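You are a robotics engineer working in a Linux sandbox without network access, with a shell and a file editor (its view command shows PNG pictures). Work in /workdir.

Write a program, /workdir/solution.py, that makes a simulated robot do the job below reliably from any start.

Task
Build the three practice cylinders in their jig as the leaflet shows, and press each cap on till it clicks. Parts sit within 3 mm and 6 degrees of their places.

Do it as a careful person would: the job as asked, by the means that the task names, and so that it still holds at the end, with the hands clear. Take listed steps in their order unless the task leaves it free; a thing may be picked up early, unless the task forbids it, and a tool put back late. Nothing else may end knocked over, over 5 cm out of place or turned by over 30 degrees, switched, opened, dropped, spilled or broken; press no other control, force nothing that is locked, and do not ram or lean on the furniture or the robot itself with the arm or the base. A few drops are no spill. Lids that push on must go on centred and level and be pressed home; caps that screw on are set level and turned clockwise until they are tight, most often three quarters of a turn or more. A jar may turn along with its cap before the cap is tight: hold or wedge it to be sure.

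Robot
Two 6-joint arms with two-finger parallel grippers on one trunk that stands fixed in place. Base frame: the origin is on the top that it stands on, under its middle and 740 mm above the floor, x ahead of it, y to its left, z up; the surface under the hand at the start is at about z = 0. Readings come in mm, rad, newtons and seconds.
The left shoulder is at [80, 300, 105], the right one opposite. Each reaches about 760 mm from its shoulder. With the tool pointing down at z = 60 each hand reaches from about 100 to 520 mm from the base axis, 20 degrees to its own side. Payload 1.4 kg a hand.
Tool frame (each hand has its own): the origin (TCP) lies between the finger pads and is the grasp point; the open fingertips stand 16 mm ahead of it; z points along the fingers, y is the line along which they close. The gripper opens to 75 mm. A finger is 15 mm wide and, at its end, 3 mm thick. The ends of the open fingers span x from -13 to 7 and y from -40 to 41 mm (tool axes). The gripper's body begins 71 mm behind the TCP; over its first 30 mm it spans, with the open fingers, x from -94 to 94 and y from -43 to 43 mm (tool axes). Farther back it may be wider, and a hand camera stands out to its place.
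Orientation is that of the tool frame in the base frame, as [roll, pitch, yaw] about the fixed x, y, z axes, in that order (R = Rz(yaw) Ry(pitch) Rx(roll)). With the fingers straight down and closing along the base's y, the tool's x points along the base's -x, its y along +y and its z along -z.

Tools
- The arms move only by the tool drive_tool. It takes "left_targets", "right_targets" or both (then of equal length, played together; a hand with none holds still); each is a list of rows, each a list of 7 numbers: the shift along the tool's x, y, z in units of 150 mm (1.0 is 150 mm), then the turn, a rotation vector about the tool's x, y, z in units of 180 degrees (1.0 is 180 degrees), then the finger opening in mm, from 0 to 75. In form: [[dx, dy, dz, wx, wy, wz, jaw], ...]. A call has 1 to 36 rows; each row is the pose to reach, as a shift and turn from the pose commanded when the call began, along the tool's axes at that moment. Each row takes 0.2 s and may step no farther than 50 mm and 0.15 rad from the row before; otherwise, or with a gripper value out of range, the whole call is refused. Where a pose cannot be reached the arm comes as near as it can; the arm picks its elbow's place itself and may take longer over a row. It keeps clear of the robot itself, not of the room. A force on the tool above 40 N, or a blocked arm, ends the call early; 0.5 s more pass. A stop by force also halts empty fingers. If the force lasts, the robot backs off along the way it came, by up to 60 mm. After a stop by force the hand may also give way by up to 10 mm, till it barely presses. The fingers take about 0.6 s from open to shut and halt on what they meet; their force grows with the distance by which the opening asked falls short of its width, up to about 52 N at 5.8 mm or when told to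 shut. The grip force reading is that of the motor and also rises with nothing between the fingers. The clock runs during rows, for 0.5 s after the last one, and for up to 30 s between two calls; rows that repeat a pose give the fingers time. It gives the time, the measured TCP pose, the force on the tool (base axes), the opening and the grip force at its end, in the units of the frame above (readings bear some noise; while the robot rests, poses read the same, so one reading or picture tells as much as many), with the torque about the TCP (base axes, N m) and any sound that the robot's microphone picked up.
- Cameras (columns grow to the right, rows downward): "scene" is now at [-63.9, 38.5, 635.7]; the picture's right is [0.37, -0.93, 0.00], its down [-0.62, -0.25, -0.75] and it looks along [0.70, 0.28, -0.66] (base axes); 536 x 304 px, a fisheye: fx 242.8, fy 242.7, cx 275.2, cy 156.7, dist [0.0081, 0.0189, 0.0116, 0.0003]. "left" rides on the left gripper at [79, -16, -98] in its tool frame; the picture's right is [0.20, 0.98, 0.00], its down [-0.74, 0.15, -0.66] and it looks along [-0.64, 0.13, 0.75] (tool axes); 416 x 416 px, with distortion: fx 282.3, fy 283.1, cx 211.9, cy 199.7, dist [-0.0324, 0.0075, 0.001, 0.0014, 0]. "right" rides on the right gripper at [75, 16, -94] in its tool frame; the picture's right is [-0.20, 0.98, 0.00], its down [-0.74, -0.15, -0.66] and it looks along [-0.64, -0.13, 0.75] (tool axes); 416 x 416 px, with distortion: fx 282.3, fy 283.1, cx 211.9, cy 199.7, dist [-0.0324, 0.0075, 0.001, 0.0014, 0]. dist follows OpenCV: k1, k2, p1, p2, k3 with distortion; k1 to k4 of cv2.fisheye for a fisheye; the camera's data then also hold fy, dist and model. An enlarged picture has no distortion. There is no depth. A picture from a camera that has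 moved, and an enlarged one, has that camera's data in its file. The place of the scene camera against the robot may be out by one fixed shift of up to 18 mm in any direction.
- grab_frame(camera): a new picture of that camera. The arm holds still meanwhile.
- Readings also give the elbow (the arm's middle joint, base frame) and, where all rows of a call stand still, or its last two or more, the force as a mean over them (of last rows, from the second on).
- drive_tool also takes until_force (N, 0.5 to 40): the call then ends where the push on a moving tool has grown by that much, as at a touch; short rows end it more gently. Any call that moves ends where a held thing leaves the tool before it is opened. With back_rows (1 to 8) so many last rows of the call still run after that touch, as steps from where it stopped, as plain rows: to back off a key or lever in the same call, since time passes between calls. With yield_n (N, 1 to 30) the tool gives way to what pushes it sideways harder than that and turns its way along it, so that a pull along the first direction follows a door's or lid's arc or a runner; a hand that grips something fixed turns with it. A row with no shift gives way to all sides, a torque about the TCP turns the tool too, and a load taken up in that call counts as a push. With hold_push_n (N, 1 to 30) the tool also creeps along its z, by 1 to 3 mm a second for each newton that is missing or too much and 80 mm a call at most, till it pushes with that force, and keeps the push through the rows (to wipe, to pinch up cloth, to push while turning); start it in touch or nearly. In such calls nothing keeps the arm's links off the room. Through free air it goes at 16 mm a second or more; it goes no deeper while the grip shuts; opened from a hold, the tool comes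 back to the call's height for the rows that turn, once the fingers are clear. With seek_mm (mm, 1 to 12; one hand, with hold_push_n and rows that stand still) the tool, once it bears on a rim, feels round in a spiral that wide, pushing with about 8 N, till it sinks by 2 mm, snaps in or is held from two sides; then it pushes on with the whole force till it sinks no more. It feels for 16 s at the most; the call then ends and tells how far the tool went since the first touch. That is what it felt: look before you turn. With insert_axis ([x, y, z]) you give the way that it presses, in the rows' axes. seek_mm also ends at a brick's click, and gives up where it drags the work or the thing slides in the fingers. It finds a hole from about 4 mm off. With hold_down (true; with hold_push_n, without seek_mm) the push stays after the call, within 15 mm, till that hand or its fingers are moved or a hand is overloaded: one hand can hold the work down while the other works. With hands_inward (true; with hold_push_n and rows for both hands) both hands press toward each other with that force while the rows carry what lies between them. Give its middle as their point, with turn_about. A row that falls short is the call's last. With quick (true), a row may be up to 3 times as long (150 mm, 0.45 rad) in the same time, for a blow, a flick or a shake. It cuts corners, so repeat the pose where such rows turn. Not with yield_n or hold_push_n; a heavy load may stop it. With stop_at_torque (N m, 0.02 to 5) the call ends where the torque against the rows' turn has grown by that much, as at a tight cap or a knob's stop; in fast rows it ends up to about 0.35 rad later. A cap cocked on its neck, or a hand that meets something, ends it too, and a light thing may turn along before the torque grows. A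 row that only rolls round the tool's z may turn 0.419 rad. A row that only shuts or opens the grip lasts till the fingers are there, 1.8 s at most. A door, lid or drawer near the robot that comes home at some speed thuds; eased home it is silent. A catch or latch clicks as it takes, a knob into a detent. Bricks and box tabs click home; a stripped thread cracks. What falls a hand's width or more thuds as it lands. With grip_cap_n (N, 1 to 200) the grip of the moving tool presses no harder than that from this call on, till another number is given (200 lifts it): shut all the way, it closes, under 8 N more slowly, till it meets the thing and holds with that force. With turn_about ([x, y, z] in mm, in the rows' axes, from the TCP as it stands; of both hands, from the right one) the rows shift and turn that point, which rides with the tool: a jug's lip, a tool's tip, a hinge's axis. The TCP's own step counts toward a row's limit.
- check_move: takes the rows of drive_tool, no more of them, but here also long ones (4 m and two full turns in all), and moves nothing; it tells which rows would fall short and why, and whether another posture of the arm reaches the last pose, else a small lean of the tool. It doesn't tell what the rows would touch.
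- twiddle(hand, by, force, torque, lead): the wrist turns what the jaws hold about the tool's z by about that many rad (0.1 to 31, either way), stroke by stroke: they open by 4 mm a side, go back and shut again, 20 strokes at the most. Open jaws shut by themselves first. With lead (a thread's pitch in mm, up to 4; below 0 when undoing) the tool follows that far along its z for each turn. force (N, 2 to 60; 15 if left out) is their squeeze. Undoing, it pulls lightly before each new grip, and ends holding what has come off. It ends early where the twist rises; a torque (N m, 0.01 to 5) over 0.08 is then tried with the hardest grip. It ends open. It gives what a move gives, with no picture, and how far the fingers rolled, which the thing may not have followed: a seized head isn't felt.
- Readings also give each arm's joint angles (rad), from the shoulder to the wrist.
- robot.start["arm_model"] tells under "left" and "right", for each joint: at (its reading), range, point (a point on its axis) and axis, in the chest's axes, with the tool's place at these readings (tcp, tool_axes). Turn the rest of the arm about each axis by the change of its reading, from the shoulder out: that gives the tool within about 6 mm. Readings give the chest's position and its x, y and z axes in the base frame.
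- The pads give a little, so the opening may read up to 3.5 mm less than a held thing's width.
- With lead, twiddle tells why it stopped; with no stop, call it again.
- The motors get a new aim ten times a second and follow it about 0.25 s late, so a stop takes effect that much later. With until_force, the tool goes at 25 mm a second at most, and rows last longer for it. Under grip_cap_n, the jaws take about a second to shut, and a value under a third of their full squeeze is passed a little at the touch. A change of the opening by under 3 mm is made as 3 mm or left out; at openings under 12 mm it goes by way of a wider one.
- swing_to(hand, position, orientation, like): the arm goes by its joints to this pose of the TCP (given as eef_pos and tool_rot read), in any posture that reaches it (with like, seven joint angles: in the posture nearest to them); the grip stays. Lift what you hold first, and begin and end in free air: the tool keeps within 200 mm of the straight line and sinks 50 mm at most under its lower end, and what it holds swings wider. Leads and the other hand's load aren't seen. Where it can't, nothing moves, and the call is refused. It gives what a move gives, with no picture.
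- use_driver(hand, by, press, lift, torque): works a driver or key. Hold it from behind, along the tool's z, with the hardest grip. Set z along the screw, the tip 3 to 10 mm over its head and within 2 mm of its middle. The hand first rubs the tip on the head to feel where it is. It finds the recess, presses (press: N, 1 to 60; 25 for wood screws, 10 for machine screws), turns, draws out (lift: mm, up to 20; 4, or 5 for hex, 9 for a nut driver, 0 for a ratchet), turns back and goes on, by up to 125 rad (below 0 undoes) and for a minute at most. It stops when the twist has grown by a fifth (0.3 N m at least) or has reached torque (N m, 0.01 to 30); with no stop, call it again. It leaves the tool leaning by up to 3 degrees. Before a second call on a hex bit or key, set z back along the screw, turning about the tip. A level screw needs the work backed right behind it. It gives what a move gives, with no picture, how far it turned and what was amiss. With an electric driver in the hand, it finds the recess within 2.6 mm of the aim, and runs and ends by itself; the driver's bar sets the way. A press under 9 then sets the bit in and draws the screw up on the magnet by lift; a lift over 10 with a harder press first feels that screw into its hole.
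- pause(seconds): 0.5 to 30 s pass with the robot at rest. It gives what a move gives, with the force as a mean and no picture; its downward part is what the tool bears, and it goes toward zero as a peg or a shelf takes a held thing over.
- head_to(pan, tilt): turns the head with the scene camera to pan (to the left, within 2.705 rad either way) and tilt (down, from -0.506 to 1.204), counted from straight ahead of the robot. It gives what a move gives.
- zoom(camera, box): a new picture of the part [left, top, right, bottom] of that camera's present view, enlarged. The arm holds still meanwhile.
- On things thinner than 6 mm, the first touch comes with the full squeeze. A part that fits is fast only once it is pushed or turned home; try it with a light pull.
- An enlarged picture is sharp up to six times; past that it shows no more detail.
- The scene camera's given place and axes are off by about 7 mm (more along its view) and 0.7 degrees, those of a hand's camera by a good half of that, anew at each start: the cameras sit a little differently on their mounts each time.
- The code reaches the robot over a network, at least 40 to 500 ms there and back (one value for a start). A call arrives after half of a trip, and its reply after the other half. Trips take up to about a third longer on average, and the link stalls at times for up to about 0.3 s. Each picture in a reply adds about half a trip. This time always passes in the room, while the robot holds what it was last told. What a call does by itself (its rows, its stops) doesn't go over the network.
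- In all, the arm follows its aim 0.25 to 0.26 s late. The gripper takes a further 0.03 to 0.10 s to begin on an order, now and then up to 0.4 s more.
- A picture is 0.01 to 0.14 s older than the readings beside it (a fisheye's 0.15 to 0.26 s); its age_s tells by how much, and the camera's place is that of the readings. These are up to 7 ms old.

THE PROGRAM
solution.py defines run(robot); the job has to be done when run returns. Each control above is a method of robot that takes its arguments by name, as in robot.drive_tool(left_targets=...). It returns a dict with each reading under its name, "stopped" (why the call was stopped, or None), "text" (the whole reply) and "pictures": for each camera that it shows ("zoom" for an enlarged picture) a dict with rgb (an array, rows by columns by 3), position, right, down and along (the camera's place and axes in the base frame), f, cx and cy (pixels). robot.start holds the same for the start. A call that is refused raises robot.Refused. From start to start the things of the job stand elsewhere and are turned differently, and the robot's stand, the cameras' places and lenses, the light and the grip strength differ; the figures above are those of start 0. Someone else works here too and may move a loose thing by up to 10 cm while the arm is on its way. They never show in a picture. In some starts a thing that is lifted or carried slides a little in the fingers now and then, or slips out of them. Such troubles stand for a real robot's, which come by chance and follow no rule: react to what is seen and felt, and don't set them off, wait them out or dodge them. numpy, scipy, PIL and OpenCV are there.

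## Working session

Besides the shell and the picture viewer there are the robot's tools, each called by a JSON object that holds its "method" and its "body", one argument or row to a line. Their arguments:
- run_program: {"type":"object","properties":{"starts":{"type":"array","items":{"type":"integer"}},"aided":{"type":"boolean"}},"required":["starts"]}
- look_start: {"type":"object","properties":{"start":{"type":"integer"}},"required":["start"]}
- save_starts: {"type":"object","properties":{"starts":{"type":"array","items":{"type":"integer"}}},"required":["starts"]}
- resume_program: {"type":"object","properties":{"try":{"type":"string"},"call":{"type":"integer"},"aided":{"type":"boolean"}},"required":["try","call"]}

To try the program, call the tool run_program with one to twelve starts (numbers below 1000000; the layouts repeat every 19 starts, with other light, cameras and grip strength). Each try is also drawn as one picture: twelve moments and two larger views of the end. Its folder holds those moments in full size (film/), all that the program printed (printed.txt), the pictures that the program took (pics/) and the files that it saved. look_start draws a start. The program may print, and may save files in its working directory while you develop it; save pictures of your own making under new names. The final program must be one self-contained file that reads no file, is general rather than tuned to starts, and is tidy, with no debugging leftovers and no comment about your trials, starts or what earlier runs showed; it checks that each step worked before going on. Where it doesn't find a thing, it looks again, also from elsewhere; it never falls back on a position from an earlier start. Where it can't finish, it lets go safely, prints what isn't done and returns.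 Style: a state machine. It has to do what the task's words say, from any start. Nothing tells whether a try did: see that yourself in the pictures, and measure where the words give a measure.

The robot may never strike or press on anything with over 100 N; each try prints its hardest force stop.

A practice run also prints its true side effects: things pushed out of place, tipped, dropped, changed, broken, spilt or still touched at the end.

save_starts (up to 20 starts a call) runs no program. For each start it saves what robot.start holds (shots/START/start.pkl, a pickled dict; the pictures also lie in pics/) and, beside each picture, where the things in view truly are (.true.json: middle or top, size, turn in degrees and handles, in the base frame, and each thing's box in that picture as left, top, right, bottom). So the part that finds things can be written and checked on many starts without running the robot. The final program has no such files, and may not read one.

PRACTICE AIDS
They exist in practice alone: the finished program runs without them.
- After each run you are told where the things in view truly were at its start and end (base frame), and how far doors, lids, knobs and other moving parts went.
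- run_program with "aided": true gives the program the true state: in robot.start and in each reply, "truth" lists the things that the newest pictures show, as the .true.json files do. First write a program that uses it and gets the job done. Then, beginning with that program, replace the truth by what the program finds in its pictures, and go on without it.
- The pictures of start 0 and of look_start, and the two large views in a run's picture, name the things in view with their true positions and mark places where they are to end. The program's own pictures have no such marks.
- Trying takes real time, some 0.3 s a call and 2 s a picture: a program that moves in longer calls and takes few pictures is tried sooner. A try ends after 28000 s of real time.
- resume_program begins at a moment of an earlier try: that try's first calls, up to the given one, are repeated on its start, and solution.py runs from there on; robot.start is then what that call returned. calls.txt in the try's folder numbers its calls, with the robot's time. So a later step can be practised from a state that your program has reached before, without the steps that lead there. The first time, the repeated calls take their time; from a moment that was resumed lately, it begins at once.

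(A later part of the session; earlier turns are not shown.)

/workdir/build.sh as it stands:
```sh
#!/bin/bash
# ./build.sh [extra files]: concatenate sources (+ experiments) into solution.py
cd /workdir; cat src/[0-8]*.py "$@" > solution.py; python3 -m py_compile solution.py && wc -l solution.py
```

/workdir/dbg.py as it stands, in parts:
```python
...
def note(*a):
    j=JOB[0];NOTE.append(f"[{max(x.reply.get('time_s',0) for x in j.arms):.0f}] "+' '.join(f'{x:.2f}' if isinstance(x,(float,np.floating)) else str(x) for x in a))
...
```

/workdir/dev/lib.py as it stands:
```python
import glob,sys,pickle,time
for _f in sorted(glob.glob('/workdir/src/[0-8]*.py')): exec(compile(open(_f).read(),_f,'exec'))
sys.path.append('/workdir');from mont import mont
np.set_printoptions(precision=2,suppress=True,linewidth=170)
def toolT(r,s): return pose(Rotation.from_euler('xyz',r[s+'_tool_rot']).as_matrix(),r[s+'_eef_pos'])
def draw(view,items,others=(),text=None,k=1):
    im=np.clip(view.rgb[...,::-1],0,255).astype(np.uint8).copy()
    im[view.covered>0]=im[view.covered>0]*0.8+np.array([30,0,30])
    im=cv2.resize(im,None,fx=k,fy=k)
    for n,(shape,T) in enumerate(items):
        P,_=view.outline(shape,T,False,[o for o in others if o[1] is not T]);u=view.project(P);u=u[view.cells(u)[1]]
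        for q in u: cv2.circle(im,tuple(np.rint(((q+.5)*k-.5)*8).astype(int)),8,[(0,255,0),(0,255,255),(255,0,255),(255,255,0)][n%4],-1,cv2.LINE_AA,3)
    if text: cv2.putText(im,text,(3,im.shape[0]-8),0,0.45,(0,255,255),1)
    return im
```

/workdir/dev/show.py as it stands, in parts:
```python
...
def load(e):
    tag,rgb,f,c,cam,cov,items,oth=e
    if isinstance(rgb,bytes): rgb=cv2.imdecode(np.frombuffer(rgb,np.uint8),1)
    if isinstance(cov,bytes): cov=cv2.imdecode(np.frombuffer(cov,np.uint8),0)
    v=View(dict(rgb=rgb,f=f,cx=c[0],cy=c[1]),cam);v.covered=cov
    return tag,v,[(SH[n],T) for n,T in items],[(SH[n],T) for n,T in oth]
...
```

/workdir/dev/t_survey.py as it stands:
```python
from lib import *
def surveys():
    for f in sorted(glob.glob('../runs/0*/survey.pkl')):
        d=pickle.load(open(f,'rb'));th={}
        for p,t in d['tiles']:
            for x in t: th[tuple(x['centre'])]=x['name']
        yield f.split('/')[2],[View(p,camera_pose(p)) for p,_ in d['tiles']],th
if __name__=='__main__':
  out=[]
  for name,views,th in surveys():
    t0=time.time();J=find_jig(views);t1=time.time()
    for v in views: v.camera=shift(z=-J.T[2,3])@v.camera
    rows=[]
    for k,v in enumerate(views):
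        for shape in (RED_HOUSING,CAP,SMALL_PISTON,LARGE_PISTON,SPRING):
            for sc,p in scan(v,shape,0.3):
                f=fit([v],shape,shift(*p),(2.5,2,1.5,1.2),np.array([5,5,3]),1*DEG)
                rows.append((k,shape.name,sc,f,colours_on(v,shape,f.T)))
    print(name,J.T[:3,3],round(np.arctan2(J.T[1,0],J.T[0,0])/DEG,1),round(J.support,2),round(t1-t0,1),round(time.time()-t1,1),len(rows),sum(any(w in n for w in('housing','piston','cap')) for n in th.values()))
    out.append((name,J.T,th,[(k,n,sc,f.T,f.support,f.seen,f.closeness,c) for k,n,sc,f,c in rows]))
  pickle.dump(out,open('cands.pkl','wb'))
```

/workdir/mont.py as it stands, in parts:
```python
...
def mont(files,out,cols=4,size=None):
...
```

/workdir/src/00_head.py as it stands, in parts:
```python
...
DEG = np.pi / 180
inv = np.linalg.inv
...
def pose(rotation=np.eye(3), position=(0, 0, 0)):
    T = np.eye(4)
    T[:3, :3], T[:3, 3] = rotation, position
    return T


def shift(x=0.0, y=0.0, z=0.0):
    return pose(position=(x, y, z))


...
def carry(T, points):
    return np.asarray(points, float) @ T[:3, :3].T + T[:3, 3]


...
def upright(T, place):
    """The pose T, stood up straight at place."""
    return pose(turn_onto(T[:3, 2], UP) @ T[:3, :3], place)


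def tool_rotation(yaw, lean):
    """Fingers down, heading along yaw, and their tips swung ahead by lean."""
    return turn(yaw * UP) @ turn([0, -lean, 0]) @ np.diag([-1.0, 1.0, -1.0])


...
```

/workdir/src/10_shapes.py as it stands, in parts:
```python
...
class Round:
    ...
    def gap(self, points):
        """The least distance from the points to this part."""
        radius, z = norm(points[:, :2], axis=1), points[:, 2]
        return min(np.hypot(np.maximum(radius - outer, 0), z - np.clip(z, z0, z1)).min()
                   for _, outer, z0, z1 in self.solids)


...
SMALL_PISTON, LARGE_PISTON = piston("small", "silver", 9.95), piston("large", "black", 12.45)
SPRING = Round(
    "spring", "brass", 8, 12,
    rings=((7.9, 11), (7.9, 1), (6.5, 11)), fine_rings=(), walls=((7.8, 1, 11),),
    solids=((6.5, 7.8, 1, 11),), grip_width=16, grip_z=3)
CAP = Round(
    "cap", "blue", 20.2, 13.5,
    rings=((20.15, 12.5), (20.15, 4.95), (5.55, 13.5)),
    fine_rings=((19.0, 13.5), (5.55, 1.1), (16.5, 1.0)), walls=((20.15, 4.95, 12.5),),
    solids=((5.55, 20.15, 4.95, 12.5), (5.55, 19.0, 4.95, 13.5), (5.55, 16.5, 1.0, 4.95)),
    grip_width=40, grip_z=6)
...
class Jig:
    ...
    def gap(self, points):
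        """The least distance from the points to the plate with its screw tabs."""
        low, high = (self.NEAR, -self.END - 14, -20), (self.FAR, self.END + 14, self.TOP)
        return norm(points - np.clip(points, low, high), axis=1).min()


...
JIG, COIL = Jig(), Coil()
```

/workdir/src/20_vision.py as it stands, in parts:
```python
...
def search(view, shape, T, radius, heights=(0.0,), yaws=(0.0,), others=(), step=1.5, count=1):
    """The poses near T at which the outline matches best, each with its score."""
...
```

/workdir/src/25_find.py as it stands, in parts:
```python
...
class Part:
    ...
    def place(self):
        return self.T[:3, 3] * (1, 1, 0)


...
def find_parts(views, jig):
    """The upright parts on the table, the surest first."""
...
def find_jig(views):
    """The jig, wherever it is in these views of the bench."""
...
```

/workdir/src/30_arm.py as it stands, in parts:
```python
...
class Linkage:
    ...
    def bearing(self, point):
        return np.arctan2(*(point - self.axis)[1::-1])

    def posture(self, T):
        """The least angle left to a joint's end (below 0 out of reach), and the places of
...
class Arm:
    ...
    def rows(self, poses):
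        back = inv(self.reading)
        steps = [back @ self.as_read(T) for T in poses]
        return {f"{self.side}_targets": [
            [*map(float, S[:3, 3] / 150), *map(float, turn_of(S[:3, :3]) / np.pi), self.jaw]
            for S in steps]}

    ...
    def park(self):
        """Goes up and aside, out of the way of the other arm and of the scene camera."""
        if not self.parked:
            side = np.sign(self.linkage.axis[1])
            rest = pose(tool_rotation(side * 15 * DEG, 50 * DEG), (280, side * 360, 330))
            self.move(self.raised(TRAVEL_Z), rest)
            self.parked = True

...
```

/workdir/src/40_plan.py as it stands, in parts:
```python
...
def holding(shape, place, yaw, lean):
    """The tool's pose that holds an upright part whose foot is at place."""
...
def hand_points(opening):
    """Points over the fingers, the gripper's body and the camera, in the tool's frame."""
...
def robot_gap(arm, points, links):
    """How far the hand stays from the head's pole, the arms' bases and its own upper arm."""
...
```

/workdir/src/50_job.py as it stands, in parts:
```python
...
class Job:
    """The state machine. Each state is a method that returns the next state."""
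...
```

View /workdir/pics/m.png

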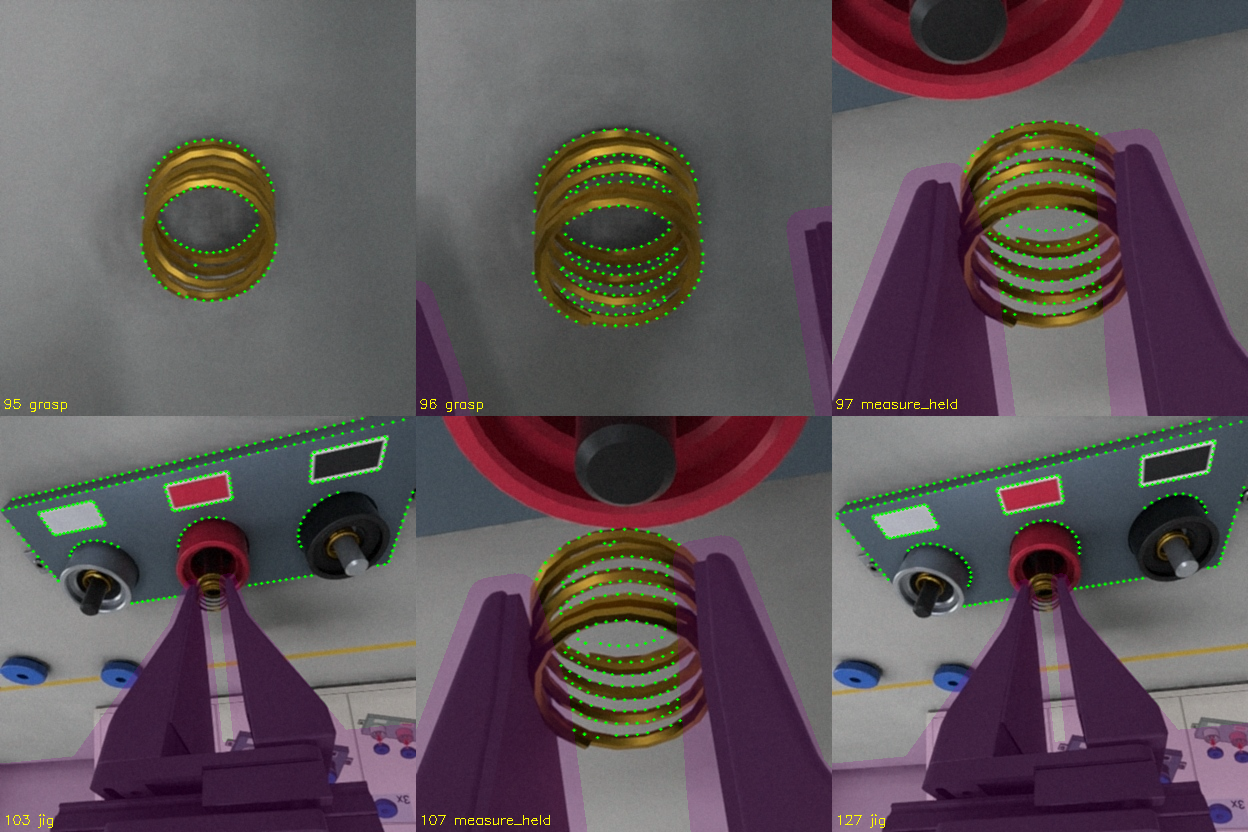

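```bash
cd /workdir/dev; cat > t_way.py <<'E'
from lib import *
class R:
    class Refused(Exception): pass
R.start=pickle.load(open(f'../shots/13/start.pkl','rb'));job=Job(R)
for a in job.arms:
    L=a.linkage;print(L.axis,L.shoulder,L.upper,L.fore,L.link,L.knuckle,L.limits.T)
for shape,pl in ((SPRING,(121,-260)),(CAP,(167,-354)),(CAP,(152,-274)),(LARGE_PISTON,(122,238)),(CAP,(135,-168)),(CAP,(167,-222))):
    pl=np.array([*pl,0.]);print(shape.name,pl)
    for a in job.arms:
        for lean in (-30,-20,-10,0,10,20,30,40,50):
            o=[]
            for yaw in a.linkage.bearing(pl)+np.arange(-11,13)*15*DEG:
                T=holding(shape,pl,yaw,lean*DEG);room,links=a.linkage.posture(T);room2=a.linkage.posture(shift(z=62)@T)[0]
                own=robot_gap(a,carry(T,hand_points(shape.grip_width+18)),links)
                if min(room,room2)>0.0 and own>-25: o.append(f'{(yaw-a.linkage.bearing(pl))/DEG:.0f}:{min(room,room2):.2f}/{own:.0f}')
            if o: print('  ',a.side,lean,' '.join(o[:12]))
E
python3 t_way.py
```

```text
[ 59.9 299.9   0. ] [ 20.  105.1] 264.0565280389788 252.2166727240687 74.0158246849622 [ -43.96    0.05 -166.27] [[-1.54  0.03 -1.54  0.03 -2.06]
 [ 2.06  3.05  1.54  3.11  2.06]]
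[  59.9 -300.1    0. ] [ 20.  105.1] 264.06326893379173 252.21962651625665 73.91495953543843 [ -43.98   -0.04 -166.36] [[-1.54  0.03 -1.54  0.03 -2.06]
 [ 2.06  3.05  1.54  3.11  2.06]]
spring [ 121. -260.    0.]
   left 40 -45:0.07/-16
   left 50 -60:0.01/-3 -45:0.30/-8 -30:0.49/-12 -15:0.61/-18
   right -30 -75:0.13/-19 75:0.13/-19
cap [ 167. -354.    0.]
   right -30 -105:0.20/-10 -90:0.19/4 -75:0.18/16 -60:0.15/7 -45:0.13/-1 -30:0.11/-2 -15:0.10/4 0:0.10/6 15:0.10/4 30:0.11/-2 45:0.13/-1 60:0.15/7
   right -20 -105:0.20/-18 -90:0.21/-2 -75:0.21/4 -60:0.20/9 -45:0.19/-8 -30:0.18/-17 -15:0.17/-11 0:0.17/-8 15:0.17/-11 30:0.18/-17 45:0.19/-8 60:0.20/9
   right -10 -90:0.22/-14 -75:0.23/-7 -60:0.23/-3 -45:0.23/-7 -15:0.23/-24 0:0.23/-22 15:0.23/-24 45:0.23/-7 60:0.23/-3 75:0.23/-7 90:0.22/-14
   right 0 -75:0.24/-24 -60:0.26/-23 -45:0.27/-16 45:0.27/-16 60:0.26/-23 75:0.24/-24
   right 20 -15:0.34/-22 15:0.34/-22
   right 30 -90:0.04/-19 90:0.04/-19
cap [ 152. -274.    0.]
   left 40 -30:0.10/-20
   left 50 -45:0.17/3 -30:0.38/-3 -15:0.49/-13
   right -30 -90:0.15/-19 -75:0.15/-6 -60:0.14/-12 -45:0.13/-22 -30:0.12/-22 -15:0.11/-12 0:0.11/-12 15:0.11/-12 30:0.12/-22 45:0.13/-22 60:0.14/-12 75:0.15/-6
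   right -20 -75:0.16/-20 -60:0.17/-14 -45:0.16/-24 45:0.16/-24 60:0.17/-14 75:0.16/-20
large piston [122. 238.   0.]
   left -30 -105:0.04/-20 -90:0.06/-15 -75:0.06/-9 -60:0.06/-16 -15:0.04/-19 0:0.03/-21 15:0.04/-19 60:0.06/-16 75:0.06/-9 90:0.06/-15 105:0.04/-20
   left -20 -90:0.06/-19 -75:0.07/-14 -60:0.08/-16 -45:0.08/-24 -15:0.08/-24 15:0.08/-24 45:0.08/-24 60:0.08/-16 75:0.07/-14 90:0.06/-19
   left -10 -75:0.09/-21 -60:0.10/-22 60:0.10/-22 75:0.09/-21
   right -30 -120:0.09/-15
   right 40 15:0.40/-18 30:0.31/-7 45:0.15/-2
   right 50 -30:0.57/-24 -15:0.68/-17 0:0.71/-7 15:0.67/3 30:0.57/6 45:0.37/10 60:0.09/10
cap [ 135. -168.    0.]
   left -30 -120:0.19/23 -105:0.26/13 105:0.26/34 120:0.19/40
   left -20 -120:0.15/24 -105:0.21/13 105:0.21/15 120:0.15/17
   left -10 -120:0.11/24 -105:0.14/13 105:0.14/0 120:0.11/-3
   left 0 -120:0.05/25 -105:0.04/13 105:0.04/-10 120:0.05/-20
   left 20 -75:0.06/7 -60:0.14/11 -45:0.20/21 -30:0.25/21 -15:0.28/10 0:0.29/7 15:0.28/9 30:0.25/16 45:0.20/21 60:0.14/24 75:0.06/15
   left 30 -75:0.13/24 -60:0.28/31 -45:0.41/41 -30:0.50/41 -15:0.56/30 0:0.58/23 15:0.56/8 30:0.50/13 45:0.41/8 60:0.28/24 75:0.13/13
   left 40 -75:0.18/43 -60:0.41/52 -45:0.60/62 -30:0.74/62 -15:0.82/50 0:0.85/22 15:0.82/-1 30:0.74/3 45:0.60/-0 60:0.41/23 75:0.18/13
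   left 50 -75:0.22/59 -60:0.54/66 -45:0.79/74 -30:0.96/70 -15:0.98/43 0:0.95/19 15:0.98/-5 30:0.96/-16 45:0.79/-10 60:0.54/21 75:0.22/13
   right -30 -120:0.30/-8 -105:0.28/21 -90:0.25/34 -75:0.21/42 -60:0.16/33 -45:0.13/23 -30:0.10/20 -15:0.08/26 0:0.07/30 15:0.08/26 30:0.10/20 45:0.13/18
   right -20 -120:0.29/-16 -105:0.29/14 -90:0.27/29 -75:0.25/37 -60:0.22/33 -45:0.20/18 -30:0.18/12 -15:0.17/16 0:0.17/21 15:0.17/16 30:0.18/12 45:0.20/18
   right -10 -120:0.27/-16 -105:0.28/8 -90:0.28/22 -75:0.28/27 -60:0.28/34 -45:0.27/15 -30:0.26/1 -15:0.26/2 0:0.25/6 15:0.26/2 30:0.26/1 45:0.27/15
   right 0 -120:0.23/-9 -105:0.26/4 -90:0.28/13 -75:0.30/18 -60:0.32/22 -45:0.33/10 -30:0.34/-13 -15:0.34/-18 0:0.34/-13 15:0.34/-18 30:0.34/-13 45:0.33/10
   right 10 -120:0.04/3 -105:0.21/4 -90:0.26/6 -75:0.30/5 -60:0.34/7 -45:0.38/2 -30:0.40/-19 30:0.40/-19 45:0.38/2 60:0.34/7 75:0.30/6 90:0.26/6
   right 20 -105:0.09/14 -90:0.21/9 -75:0.28/2 -60:0.35/-4 -45:0.41/-7 45:0.41/-7 60:0.35/-4 75:0.28/2 90:0.21/9 105:0.09/14
   right 30 -90:0.13/13 -75:0.22/3 -60:0.32/-11 -45:0.37/-17 -15:0.29/-24 15:0.29/-24 45:0.37/-17 60:0.32/-11 75:0.22/3 90:0.13/20
   right 40 -75:0.13/9 -60:0.25/-13 60:0.25/-13 75:0.13/9
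   right 50 -60:0.13/-9 60:0.13/-9
cap [ 167. -222.    0.]
   left -30 -120:0.15/-18 120:0.15/29
   left -20 -120:0.05/-18 120:0.05/7
   left 30 -45:0.04/13 -30:0.14/5 -15:0.21/2 0:0.23/-0 15:0.21/5 30:0.14/6 45:0.04/-2
   left 40 -60:0.05/43 -45:0.26/34 -30:0.41/24 -15:0.50/18 0:0.53/9 15:0.50/6 30:0.41/6 45:0.26/-2 60:0.05/-16
   left 50 -60:0.20/56 -45:0.47/48 -30:0.66/40 -15:0.77/34 0:0.80/22 15:0.77/12 30:0.66/6 45:0.47/-2 60:0.20/-18
   right -30 -120:0.23/-23 -105:0.23/2 -90:0.22/16 -75:0.19/26 -60:0.16/17 -45:0.13/9 -30:0.11/6 -15:0.10/12 0:0.09/15 15:0.10/12 30:0.11/6 45:0.13/9
   right -20 -105:0.24/-5 -90:0.23/9 -75:0.22/18 -60:0.21/18 -45:0.19/2 -30:0.18/-6 -15:0.17/-1 0:0.17/3 15:0.17/-1 30:0.18/-6 45:0.19/2 60:0.21/18
   right -10 -105:0.23/-14 -90:0.25/1 -75:0.25/7 -60:0.25/13 -45:0.25/1 -30:0.25/-15 -15:0.24/-14 0:0.24/-11 15:0.24/-14 30:0.25/-15 45:0.25/1 60:0.25/13
   right 0 -105:0.21/-21 -90:0.24/-14 -75:0.27/-8 -60:0.28/-5 -45:0.30/-4 45:0.30/-4 60:0.28/-5 75:0.27/-8 90:0.24/-14 105:0.21/-21
   right 10 -120:0.05/-23 -105:0.17/-24 -90:0.22/-22 -75:0.26/-23 -60:0.30/-22 -45:0.34/-15 45:0.34/-15 60:0.30/-22 75:0.26/-23 90:0.22/-22 105:0.17/-24 120:0.05/-23
   right 20 -105:0.07/-13 -90:0.16/-20 -75:0.23/-25 -45:0.35/-22 45:0.35/-22 75:0.23/-25 90:0.16/-20 105:0.07/-13
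   right 30 -90:0.08/-5 -75:0.16/-19 75:0.16/-19 90:0.08/-5
   right 40 -75:0.05/-10 75:0.05/-10
```

```bash
cd /workdir/dev; cat > t_v.py <<'E'
from t_survey import *
ims=[]
for name,views,th in surveys():
    if name[-2:] in ('32','33','24','36'):
        print(name,[(n,np.round(c).astype(int).tolist()) for c,n in th.items() if any(w in n for w in('housing','piston','cap','jig','spring'))])
        for k in {'32':(5,7),'33':(5,7),'24':(2,4),'36':(1,3)}[name[-2:]]: ims.append(draw(views[k],[],text=name[-2:]))
mont(ims,'/workdir/pics/m.png',4,380)
E
python3 t_v.py
```

```text
010_start24 [('cylinder housing', [403, -36, 13]), ('small piston', [402, 251, 19]), ('cylinder housing', [252, 120, 13]), ('large piston', [156, 211, 19]), ('cylinder housing', [417, 130, 13]), ('large piston', [172, 31, 19]), ('cylinder cap', [289, -289, 7]), ('cylinder cap', [483, -94, 7]), ('cylinder cap', [94, -123, 7]), ('piston spring', [276, -25, 6]), ('piston spring', [237, -74, 6]), ('piston spring', [205, -175, 6])]
010_start32 [('cylinder housing', [442, 139, 13]), ('small piston', [259, -26, 19]), ('cylinder housing', [343, 196, 13]), ('large piston', [405, -114, 19]), ('cylinder housing', [454, -265, 13]), ('large piston', [263, -203, 19]), ('piston spring', [478, -319, 6]), ('cylinder cap', [166, -24, 7]), ('cylinder cap', [178, -354, 7]), ('cylinder cap', [336, -338, 7]), ('piston spring', [501, -10, 6]), ('piston spring', [132, -261, 6])]
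010_start33 [('cylinder housing', [326, 304, 13]), ('cylinder housing', [181, 79, 13]), ('large piston', [417, 392, 19]), ('cylinder housing', [177, -1, 13]), ('large piston', [203, 280, 19]), ('piston spring', [502, 154, 6]), ('cylinder cap', [409, -219, 7]), ('cylinder cap', [144, -270, 7]), ('cylinder cap', [445, -141, 7]), ('small piston', [459, 59, 19]), ('piston spring', [246, -15, 6]), ('piston spring', [413, 81, 6])]
011_start36 [('cylinder housing', [431, -182, 13]), ('small piston', [361, 291, 19]), ('cylinder housing', [492, -41, 13]), ('large piston', [491, 153, 19]), ('cylinder housing', [259, 3, 13]), ('large piston', [131, 233, 19]), ('piston spring', [367, -291, 6]), ('cylinder cap', [190, -239, 7]), ('cylinder cap', [211, -99, 7]), ('cylinder cap', [349, -236, 7]), ('piston spring', [199, 126, 6]), ('piston spring', [395, -77, 6])]
```

View /workdir/pics/m.png

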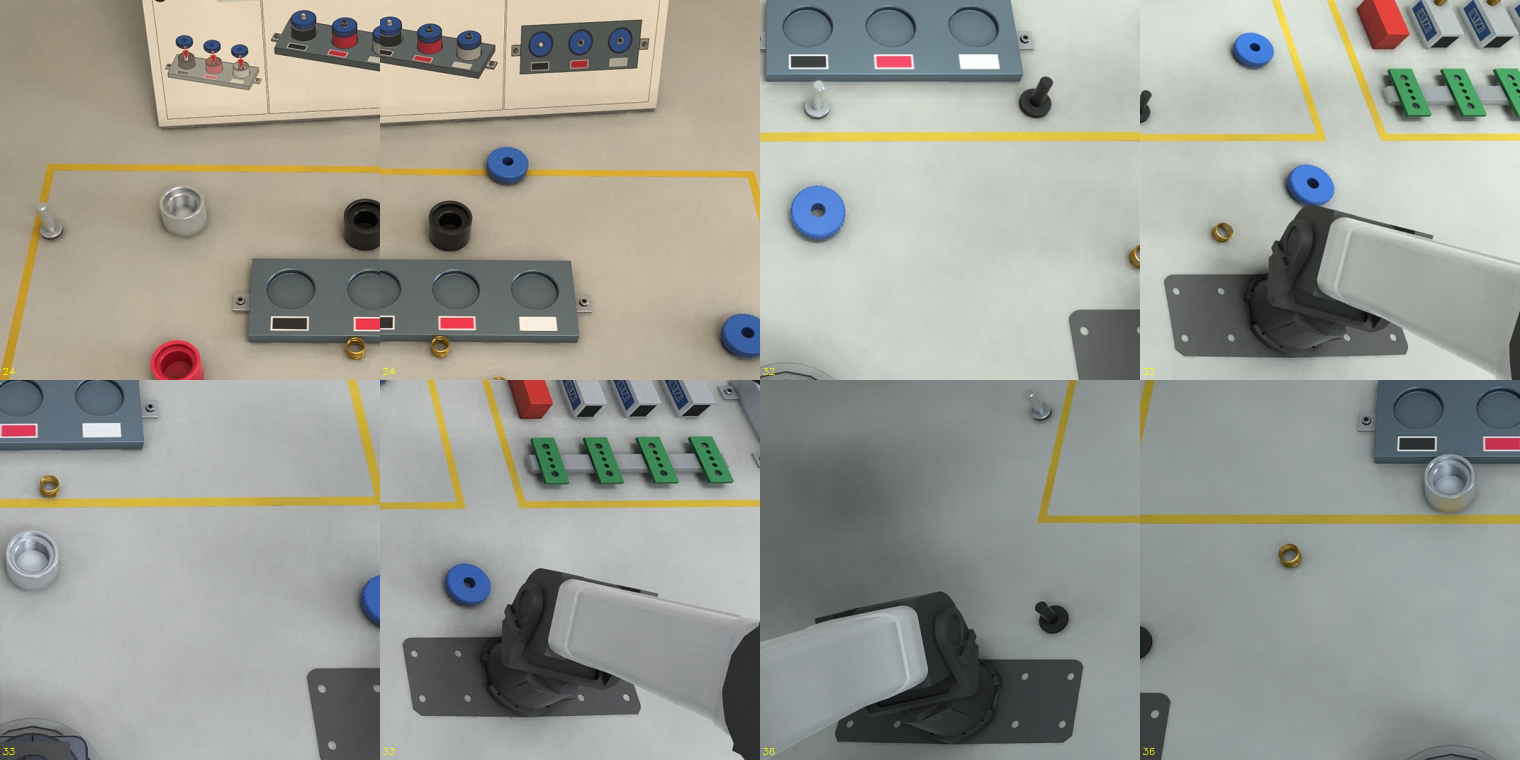

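```bash
cd /workdir; cat > exp3.py <<'E'

def run(robot):
    import pickle
    job=Job(robot);out=[]
    for a in job.arms: a.park()
    L,Rr=job.arms
    n=0
    for a,shape,pl in ((Rr,SPRING,(132,-261)),(Rr,CAP,(178,-354)),(Rr,CAP,(144,-270)),(L,LARGE_PISTON,(131,233)),(L,SPRING,(132,-261)),(L,CAP,(144,-270)),(Rr,LARGE_PISTON,(131,233)),(Rr,CAP,(190,-239)),(L,CAP,(94,-123)),(Rr,CAP,(94,-123))):
        pl=np.array([*pl,0.]);b=a.linkage.bearing(pl);a.jaw=shape.grip_width+18
        for lean in (-40,-30,-20,-10,0,10,25,40,50):
            for dy in (-105,-75,-45,-15,0,15,45,75,105):
                T=holding(shape,pl,b+dy*DEG,lean*DEG);room,links=a.linkage.posture(T)
                if room<0.02: continue
                own=robot_gap(a,carry(T,hand_points(a.jaw)),links)
                if own<-45: continue
                far=pose(tool_rotation(b,10*DEG),a.linkage.axis+(300*np.cos(b),300*np.sin(b),120))
                r=robot.check_move(**a.rows([far,shift(z=60)@T,T]))
                out.append((a.side,shape.name,pl,lean,dy,T,a.jaw,own,room,r['text']))
    pickle.dump(out,open('probe.pkl','wb'));print(len(out),list(r))
E
./build.sh exp3.py
```

```text
1368 solution.py
```

{"method": "run_program", "body": {
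  "starts": [32],
  "aided": true
}}

```text
start 32: the program ran to its end; ended at 67 s after 472 calls; force stops 0; side effects: none; picture: runs/013_start32/film.png
truly, at the start (base frame, mm): cylinder housing middle [442.0, 139.0, 13.0], turned -23.0 degrees; small piston middle [259.0, -26.0, 19.0], turned -16.0 degrees; cylinder housing middle [343.0, 196.0, 13.0], turned -66.0 degrees; large piston middle [405.0, -114.0, 19.0], turned 150.0 degrees; cylinder housing middle [454.0, -265.0, 13.0], turned -179.0 degrees; large piston middle [263.0, -203.0, 19.0], turned 102.0 degrees; piston spring middle [478.0, -319.0, 6.0], turned -146.0 degrees; cylinder cap middle [166.0, -24.0, 7.0], turned 12.0 degrees; cylinder cap middle [336.0, -338.0, 7.0], turned -79.0 degrees; blanking block middle [370.0, -486.0, 14.0], turned -90.0 degrees; valve coil middle [450.0, -550.0, 14.0], turned -90.0 degrees; seal plate middle [280.0, -596.0, 12.0], turned -90.0 degrees; cylinder leaflet middle [647.0, 15.0, 133.0], turned -90.0 degrees; solenoid valve middle [370.0, -660.0, 26.0], turned -90.0 degrees; seal plate middle [280.0, -652.0, 12.0], turned -90.0 degrees
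truly, at the end (base frame, mm): cylinder housing middle [442.0, 139.0, 13.0], turned -23.0 degrees; small piston middle [259.0, -26.0, 19.0], turned -16.0 degrees; cylinder housing middle [343.0, 196.0, 13.0], turned -66.0 degrees; large piston middle [405.0, -114.0, 19.0], turned 150.0 degrees; cylinder housing middle [454.0, -265.0, 13.0], turned -179.0 degrees; large piston middle [263.0, -203.0, 19.0], turned 102.0 degrees; cylinder cap middle [166.0, -24.0, 7.0], turned 12.0 degrees; cylinder cap middle [178.0, -354.0, 7.0], turned 104.0 degrees; cylinder cap middle [336.0, -338.0, 7.0], turned -79.0 degrees; seal plate middle [280.0, -484.0, 12.0], turned -90.0 degrees; blanking block middle [370.0, -486.0, 14.0], turned -90.0 degrees; seal plate middle [280.0, -540.0, 12.0], turned -90.0 degrees; solenoid valve middle [370.0, -544.0, 26.0], turned -90.0 degrees; seal plate middle [280.0, -596.0, 12.0], turned -90.0 degrees; solenoid valve middle [370.0, -602.0, 26.0], turned -90.0 degrees; valve coil middle [450.0, -550.0, 14.0], turned -90.0 degrees
470 ['stopped', 'text', 'right hand would fall short', 'truth', 'pictures']
```

```bash
cd /workdir/dev; cat > t_probe.py <<'E'
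from lib import *
import re
d=pickle.load(open('../runs/013_start32/probe.pkl','rb'))
c=Counter(re.sub(r'[-\d.]+','#',e[-1]) for e in d)
for k,n in c.most_common(12): print(n,k[:400])
print([e[-1] for e in d if 'short' in e[-1]][5])
E
python3 t_probe.py
```

```text
169 every row is in reach
63 right hand would fall short: row #, # (row #: the arm would meet the robot's body; short by # mm and # rad; no clear posture reaches the last pose from here)
54 right hand would fall short: row #, # (row #: the arm would meet the robot's body; short by # mm and # rad; no clear posture reaches the last pose from here; it does with the tool turned by [#, #, #] rad about the base axes)
54 right hand would fall short: row # (row #: the arm would meet the robot's body; short by # mm and # rad; no clear posture reaches the last pose from here; it does with the tool turned by [#, #, #] rad about the base axes)
27 left hand would fall short: row #, # (row #: the arm would meet the robot's body; short by # mm and # rad; no clear posture reaches the last pose from here)
12 left hand would fall short: row # (row #: the arm would meet the robot's body; short by # mm and # rad; no clear posture reaches the last pose from here; it does with the tool turned by [#, #, #] rad about the base axes)
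12 left hand would fall short: row #, # (row #: the arm would meet the other arm; short by # mm and # rad; no clear posture reaches the last pose from here)
11 right hand would fall short: row # (row #: the arm would meet the robot's body; short by # mm and # rad; another posture of the arm reaches the last pose)
10 left hand would fall short: row # (row #: the arm would meet the robot's body; short by # mm and # rad; no clear posture reaches the last pose from here)
8 right hand would fall short: row #, # (row #: the arm would meet the robot's body; short by # mm and # rad; another posture of the arm reaches the last pose)
8 left hand would fall short: row #, # (row #: the arm would meet the robot's body; short by # mm and # rad; another posture of the arm reaches the last pose)
8 left hand would fall short: row #, # (row #: the arm would meet the robot's body; short by # mm and # rad; no clear posture reaches the last pose from here; it does with the tool turned by [#, #, #] rad about the base axes)
right hand would fall short: row 2, 3 (row 2: the arm would meet the robot's body; short by 42.0 mm and 0.384 rad; no clear posture reaches the last pose from here)
```

```bash
cd /workdir/dev; cat > t_probe.py <<'E'
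from lib import *
import re,itertools
d=pickle.load(open('../runs/013_start32/probe.pkl','rb'))
def code(t):
    if 'every row' in t: return 'OK'
    rows=re.search(r'row ([\d, ]+) \(',t).group(1).replace(', ','');mm=float(re.search(r'by ([\d.]+) mm',t).group(1))
    return ('A' if 'other arm' in t else 'B' if 'body' in t else 'R')+rows+('p' if 'another posture' in t else '')+f'[{mm:.0f}]'
for k,g in itertools.groupby(d,lambda e:(e[0],e[1],tuple(e[2][:2].astype(int).tolist()))):
    print(k)
    for lean,h in itertools.groupby(g,lambda e:e[3]): print('  ',lean,' '.join(f'{e[4]}:{code(e[-1])}/{e[7]:.0f}' for e in h))
E
python3 t_probe.py
```

```text
('right', 'spring', (132, -261))
   -40 -105:B23[41]/-22 -75:B23p[17]/-20 -45:OK/-23 -15:OK/-9 0:OK/-11 15:B3[61]/-9 45:B23[9]/-23 75:B23[18]/-20 105:B23[42]/-22
   -30 -105:B23[41]/-30 -75:B23p[21]/-13 -45:OK/-34 -15:B3[20]/-22 0:B3[57]/-25 15:B23[6]/-22 45:B23[8]/-34 75:B23[22]/-13 105:B23[43]/-30
   -20 -105:B23[40]/-40 -75:B23[26]/-24 -45:B2p[7]/-31 -15:B3[39]/-32 0:B23[11]/-42 15:B23[18]/-32 45:B23[8]/-31 75:B23[26]/-24 105:B23[42]/-40
   -10 -105:B23[39]/-44 -75:B23[30]/-34 -45:B23p[11]/-35 -15:B3[51]/-30 0:B23[25]/-37 15:B23[29]/-30 45:B23[12]/-35 75:B23[30]/-34 105:B23[39]/-44
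   0 -105:B23[39]/-42 -75:B23[33]/-44 -15:B3[58]/-41 0:B23[42]/-42 15:B23[46]/-41 75:B23[35]/-44 105:B23[38]/-42
   10 -75:B23[37]/-45 -45:B23[18]/-44 -15:B23[27]/-38 0:B23[61]/-39 15:B23[68]/-38 45:B23[22]/-44 75:B23[38]/-45
   25 -75:B23[40]/-40 -45:B23[25]/-41 -15:B23[61]/-45 15:B23[93]/-45 45:B23[28]/-41 75:B23[42]/-40
   40 -45:B23[36]/-32 45:B23[76]/-32
('right', 'cap', (178, -354))
   -40 -105:B23[6]/8 -75:OK/20 -45:OK/10 -15:OK/21 0:OK/24 15:OK/21 45:OK/10 75:OK/20 105:OK/8
   -30 -105:B3[53]/-1 -75:OK/24 -45:OK/7 -15:OK/10 0:OK/13 15:OK/10 45:OK/7 75:OK/24 105:OK/-1
   -20 -105:B3[51]/-8 -75:OK/15 -45:OK/-0 -15:OK/-3 0:OK/1 15:OK/-3 45:OK/-0 75:OK/15 105:B3p[43]/-8
   -10 -105:B3[46]/-17 -75:OK/3 -45:OK/-1 -15:OK/-17 0:B3[25]/-13 15:B3[31]/-17 45:OK/-1 75:OK/3 105:B3p[45]/-17
   0 -105:B3[41]/-24 -75:OK/-12 -45:OK/-6 -15:B3[8]/-36 0:B3[55]/-34 15:B3[56]/-36 45:OK/-6 75:OK/-12 105:B3[41]/-24
   10 -105:B3[34]/-28 -75:B3[41]/-27 -45:OK/-19 -15:B3[37]/-43 0:B23[19]/-41 15:B23[23]/-43 45:B3p[5]/-19 75:B3p[41]/-27 105:B3[35]/-28
   25 -75:B3[50]/-25 -45:B3p[34]/-29 -15:B23[14]/-26 0:B23[47]/-29 15:B23[49]/-26 45:B3p[41]/-29 75:B3[52]/-25
   40 -75:B3[54]/-13 -45:B3[60]/-37 0:B23[68]/-37 45:B23[3]/-37 75:B3[57]/-13
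   50 -45:B23[10]/-42 -15:B23[68]/-28 15:B23[81]/-28 45:B23[11]/-42
('right', 'cap', (144, -270))
   -40 -105:B23[35]/-27 -75:B23p[11]/-14 -45:OK/-19 -15:OK/-6 0:OK/-7 15:OK/-6 45:B3[8]/-19 75:B23[10]/-14 105:B23[36]/-27
   -30 -105:B23[34]/-35 -75:B23p[15]/-13 -45:OK/-27 -15:OK/-17 0:B3[22]/-18 15:B3[48]/-17 45:B3[44]/-27 75:B23[14]/-13 105:B23[35]/-35
   -20 -105:B23[31]/-41 -75:B23[19]/-27 -45:OK/-27 -15:B3[27]/-31 0:B3[60]/-36 15:B23[8]/-31 45:B3[45]/-27 75:B23[19]/-27 105:B23[32]/-41
   -10 -75:B23[23]/-37 -45:B2p[4]/-39 -15:B3[44]/-33 0:B23[15]/-41 15:B23[19]/-33 45:B23[6]/-39 75:B23[23]/-37
   0 -105:B23[30]/-38 -15:B3[53]/-32 15:B23[36]/-33 105:B23[29]/-38
   10 -105:B23[29]/-42 -75:B23[30]/-42 -15:B23[4]/-28 0:B23[52]/-31 15:B23[58]/-28 75:B23[31]/-42 105:B23[29]/-42
   25 -75:B23[33]/-38 -45:B23[18]/-43 -15:B23[49]/-44 0:B23[80]/-43 15:B23[84]/-44 45:B23[21]/-43 75:B23[34]/-38
   40 -45:B23[31]/-31 -15:B23[81]/-36 15:B23[102]/-36 45:B23[43]/-31
('left', 'large piston', (131, 233))
   -40 -105:B23[27]/-11 -75:B23[4]/-6 -45:B3[43]/-17 -15:R23[27]/-2 0:R23p[35]/-2 15:R2p[27]/-2 45:OK/-17 75:B23p[5]/-5 105:B23[22]/-11
   -30 -105:B23[25]/-11 -75:B23[6]/-1 -45:B3[40]/-21 -15:B3[37]/-13 0:B3p[32]/-13 15:OK/-13 45:OK/-21 75:B23[7]/-1 105:B23[19]/-11
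   -20 -105:B23[19]/-21 -75:B23[8]/-5 -45:B3[38]/-18 -15:B3[36]/-20 0:B3[32]/-21 15:OK/-20 45:OK/-18 75:B23[9]/-5 105:B23[18]/-21
   -10 -105:B23[17]/-32 -75:B23[10]/-13 -45:B3[35]/-20 -15:B3[55]/-34 0:B3[49]/-38 15:B3[16]/-34 45:OK/-20 75:B23[12]/-13 105:B23[18]/-32
   0 -105:B23[17]/-40 -75:B23[13]/-30 -45:B3[52]/-33 -15:B23[8]/-38 0:B23[6]/-44 15:B3[29]/-38 45:B3[35]/-33 75:B23[14]/-30 105:B23[17]/-40
   10 -105:B23[17]/-42 -15:B23[24]/-40 0:B23[23]/-39 15:B3[39]/-40 105:B23[16]/-42
   25 -75:B23[18]/-37 -45:B23[6]/-40 0:B23[62]/-39 45:B3[58]/-40 75:B23[16]/-37
   40 -45:B23[15]/-38 45:B23[16]/-38
('left', 'spring', (132, -261))
   40 -45:B3[55]/-14 -15:A23[20]/-33 0:A23[31]/-35 15:A23[39]/-33 45:A23[50]/-39
   50 -45:B3[56]/-1 -15:A23[17]/-14 0:A23[28]/-24 15:A23[36]/-30 45:A23[50]/-39
('left', 'cap', (144, -270))
   40 -45:A3[29]/-15 -15:A23[29]/-31 0:A23[38]/-38 15:A23[45]/-37
   50 -45:OK/-1 -15:A23[22]/-14 0:A23[34]/-27 15:A23[42]/-37
('right', 'large piston', (131, 233))
   25 -15:A23[14]/-22 0:A23[18]/-34 15:A23[20]/-39 45:R23[15]/-22
   40 -45:A23[19]/-17 -15:A23[9]/-20 0:A3[59]/-18 15:B3[35]/-11 45:B3[35]/8
   50 -45:A23[20]/-16 -15:A23[10]/-9 0:A3[59]/-0 15:B3[37]/10 45:B3[36]/19
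('right', 'cap', (190, -239))
   -40 -105:OK/21 -75:OK/29 -45:OK/21 -15:OK/29 0:OK/31 15:OK/29 45:OK/21 75:OK/29 105:B23[4]/21
   -30 -105:OK/13 -75:OK/35 -45:OK/17 -15:OK/20 0:OK/23 15:OK/20 45:OK/17 75:OK/35 105:B3[44]/13
   -20 -105:OK/6 -75:OK/29 -45:OK/11 -15:OK/9 0:OK/13 15:OK/9 45:OK/11 75:OK/29 105:B3[23]/6
   -10 -105:OK/-2 -75:OK/18 -45:OK/9 -15:OK/-6 0:OK/-1 15:OK/-6 45:OK/9 75:OK/18 105:B3[9]/-2
   0 -105:OK/-8 -75:OK/6 -45:OK/5 -15:OK/-26 0:B3[41]/-22 15:B3[45]/-26 45:OK/5 75:OK/6 105:OK/-8
   10 -105:OK/-8 -75:OK/-7 -45:OK/-3 -15:B3[22]/-39 0:B23[9]/-37 15:B23[11]/-39 45:OK/-3 75:OK/-7 105:OK/-8
   25 -75:OK/-8 -45:OK/-18 -15:B3[60]/-31 0:B23[37]/-39 15:B23[37]/-31 45:OK/-18 75:OK/-8
   40 -75:OK/0 -45:B3[17]/-29 -15:B23[39]/-42 0:B23[59]/-45 15:B23[59]/-42 45:B3p[41]/-29 75:OK/0
   50 -45:B3[59]/-33 -15:B23[56]/-38 15:B23[71]/-38 45:B3p[57]/-33
('left', 'cap', (94, -123))
   -40 -105:B23[101]/-7 105:OK/63
   -30 -105:B23[103]/-7 -75:R23[41]/29 75:R23p[37]/51 105:OK/57
   -20 -105:B23[104]/-6 -75:R23[6]/30 75:R2p[8]/35 105:OK/54
   -10 -105:B2p[104]/-3 -75:B3[17]/29 -45:R23[25]/-6 45:R23p[24]/19 75:OK/23 105:OK/48
   0 -105:B2p[105]/4 -75:B3[5]/30 -45:OK/7 -15:OK/16 0:OK/4 15:B3[4]/-2 45:OK/1 75:OK/16 105:B2p[68]/42
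   10 -105:B2p[106]/14 -75:OK/33 -45:OK/20 -15:OK/24 0:OK/-5 15:OK/-22 45:OK/-20 75:B23p[64]/13 105:B23p[80]/39
   25 -105:B2p[107]/33 -75:OK/37 -45:OK/41 -15:OK/24 0:OK/-7 15:B3[19]/-42 45:B23p[46]/-45 75:B23p[69]/14 105:B23p[84]/36
   40 -75:OK/44 -45:OK/40 -15:OK/12 0:OK/-7 15:B3[60]/-40 75:B23p[72]/13
   50 -75:OK/54 -45:OK/41 -15:OK/12 0:OK/-7 15:B23[20]/-40 75:B23p[72]/9
('right', 'cap', (94, -123))
   -40 -105:OK/55 -75:OK/56 -45:OK/45 -15:R2p[23]/28 0:R23[24]/5 15:R23[25]/-22 75:B23[74]/-31 105:B23[77]/19
   -30 -105:OK/49 -75:OK/52 -45:OK/45 -15:OK/27 0:B3[32]/5 15:B23[18]/-20 75:B23[73]/-39 105:B23[81]/19
   -20 -105:OK/34 -75:OK/43 -45:OK/43 -15:OK/28 0:B3[10]/4 15:B3[55]/-16 75:B23[70]/-28 105:B23p[85]/19
   -10 -105:OK/15 -75:OK/39 -45:OK/37 -15:OK/26 0:OK/5 15:OK/-10 45:OK/-18 75:B3[31]/-18 105:B23p[87]/19
   0 -105:OK/-1 -75:OK/39 -45:OK/31 -15:OK/10 0:OK/9 15:OK/-0 45:OK/6 75:OK/-4 105:B23p[88]/19
   10 -105:OK/-15 -75:OK/38 -45:OK/25 -15:OK/-9 0:B3[20]/-4 15:B3[15]/-9 45:OK/21 75:OK/10 105:B2p[89]/21
   25 -75:OK/28 -45:OK/6 -15:B3[22]/-37 0:B23[11]/-35 15:B23[10]/-37 45:OK/6 75:OK/36
   40 -75:OK/22 -45:OK/-17 -15:B23[13]/-25 0:B23[32]/-27 15:B23[32]/-25 45:B3[7]/-17 75:OK/40
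   50 -45:B3[14]/-31 -15:B23[27]/-41 0:B23[44]/-38 15:B23[44]/-41 45:B3[18]/-32
```

```bash
cd /workdir/dev; cat > t_way.py <<'E'
from t_survey import *
class R:
    class Refused(Exception): pass
R.start=pickle.load(open(f'../shots/5/start.pkl','rb'));job=Job(R)
for name,views,th in surveys():
    if name[-2:]!='24': continue
    J=find_jig(views)
    for v in views: v.camera=shift(z=-J.T[2,3])@v.camera
    job.jig=upright(J.T,J.T[:3,3]*(1,1,0));job.note(find_parts(views,job.jig))
    for p in job.loose: print(p.shape.name,carry(inv(job.jig),p.place))
    p=[p for p in job.loose if p.shape is SPRING and abs(p.place[0]-276)<5][0]
    for a in job.arms:
      for lean in (-20,-10,0,10,20,30,40):
        o=[]
        for yaw in np.arange(-30,31,15)*DEG:
            T=holding(SPRING,p.place,yaw,lean*DEG);pts=carry(T,hand_points(34))
            o.append(f'{yaw/DEG:.0f}:{a.linkage.posture(T)[0]:.2f}/{JIG.gap(carry(inv(job.jig),pts)):.1f}')
        print(a.side,lean,o)
E
python3 t_way.py
```

```text
cap [151.56 -54.08  -0.  ]
cap [ -43.45 -248.76    0.  ]
cap [-238.51  -82.7     0.  ]
large piston [-176.07  250.37   -0.  ]
red housing [-80.03 160.54  -0.  ]
spring [-127.28 -134.66    0.  ]
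large piston [-160.87   70.53    0.  ]
black housing [71.48  4.19 -0.  ]
spring [-55.65  14.48   0.  ]
spring [-95.24 -33.87   0.  ]
small piston [ 70.25 291.71  -0.  ]
silver housing [ 85.88 170.52  -0.  ]
spring [ 131.63 -472.74    0.  ]
small piston [  55.31 -443.6     0.  ]
left -20 ['-30:-0.16/0.0', '-15:-0.03/0.0', '0:0.12/0.0', '15:0.27/0.0', '30:0.43/0.0']
left -10 ['-30:0.15/0.0', '-15:0.21/0.0', '0:0.29/0.0', '15:0.38/0.0', '30:0.47/0.0']
left 0 ['-30:0.41/0.0', '-15:0.42/0.0', '0:0.44/0.0', '15:0.47/0.0', '30:0.49/0.0']
left 10 ['-30:0.64/0.0', '-15:0.62/0.0', '0:0.58/1.3', '15:0.54/0.0', '30:0.50/0.0']
left 20 ['-30:0.87/0.0', '-15:0.81/0.0', '0:0.71/1.2', '15:0.60/0.0', '30:0.49/0.0']
left 30 ['-30:1.07/0.0', '-15:1.00/0.0', '0:0.84/0.9', '15:0.65/0.0', '30:0.41/0.0']
left 40 ['-30:0.88/0.0', '-15:0.98/0.0', '0:0.90/0.9', '15:0.64/0.0', '30:0.30/0.0']
right -20 ['-30:0.47/0.0', '-15:0.34/0.0', '0:0.23/0.0', '15:0.14/0.0', '30:0.07/0.0']
right -10 ['-30:0.53/0.0', '-15:0.46/0.0', '0:0.39/0.0', '15:0.34/0.0', '30:0.30/0.0']
right 0 ['-30:0.57/0.0', '-15:0.55/0.0', '0:0.54/0.0', '15:0.52/0.0', '30:0.51/0.0']
right 10 ['-30:0.59/0.0', '-15:0.64/0.0', '0:0.68/1.3', '15:0.71/0.0', '30:0.73/0.0']
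right 20 ['-30:0.59/0.0', '-15:0.71/0.0', '0:0.81/1.2', '15:0.89/0.0', '30:0.94/0.0']
right 30 ['-30:0.49/0.0', '-15:0.77/0.0', '0:0.94/0.9', '15:0.90/0.0', '30:0.85/0.0']
right 40 ['-30:0.38/0.0', '-15:0.73/0.0', '0:0.88/0.9', '15:0.75/0.0', '30:0.67/0.0']
```

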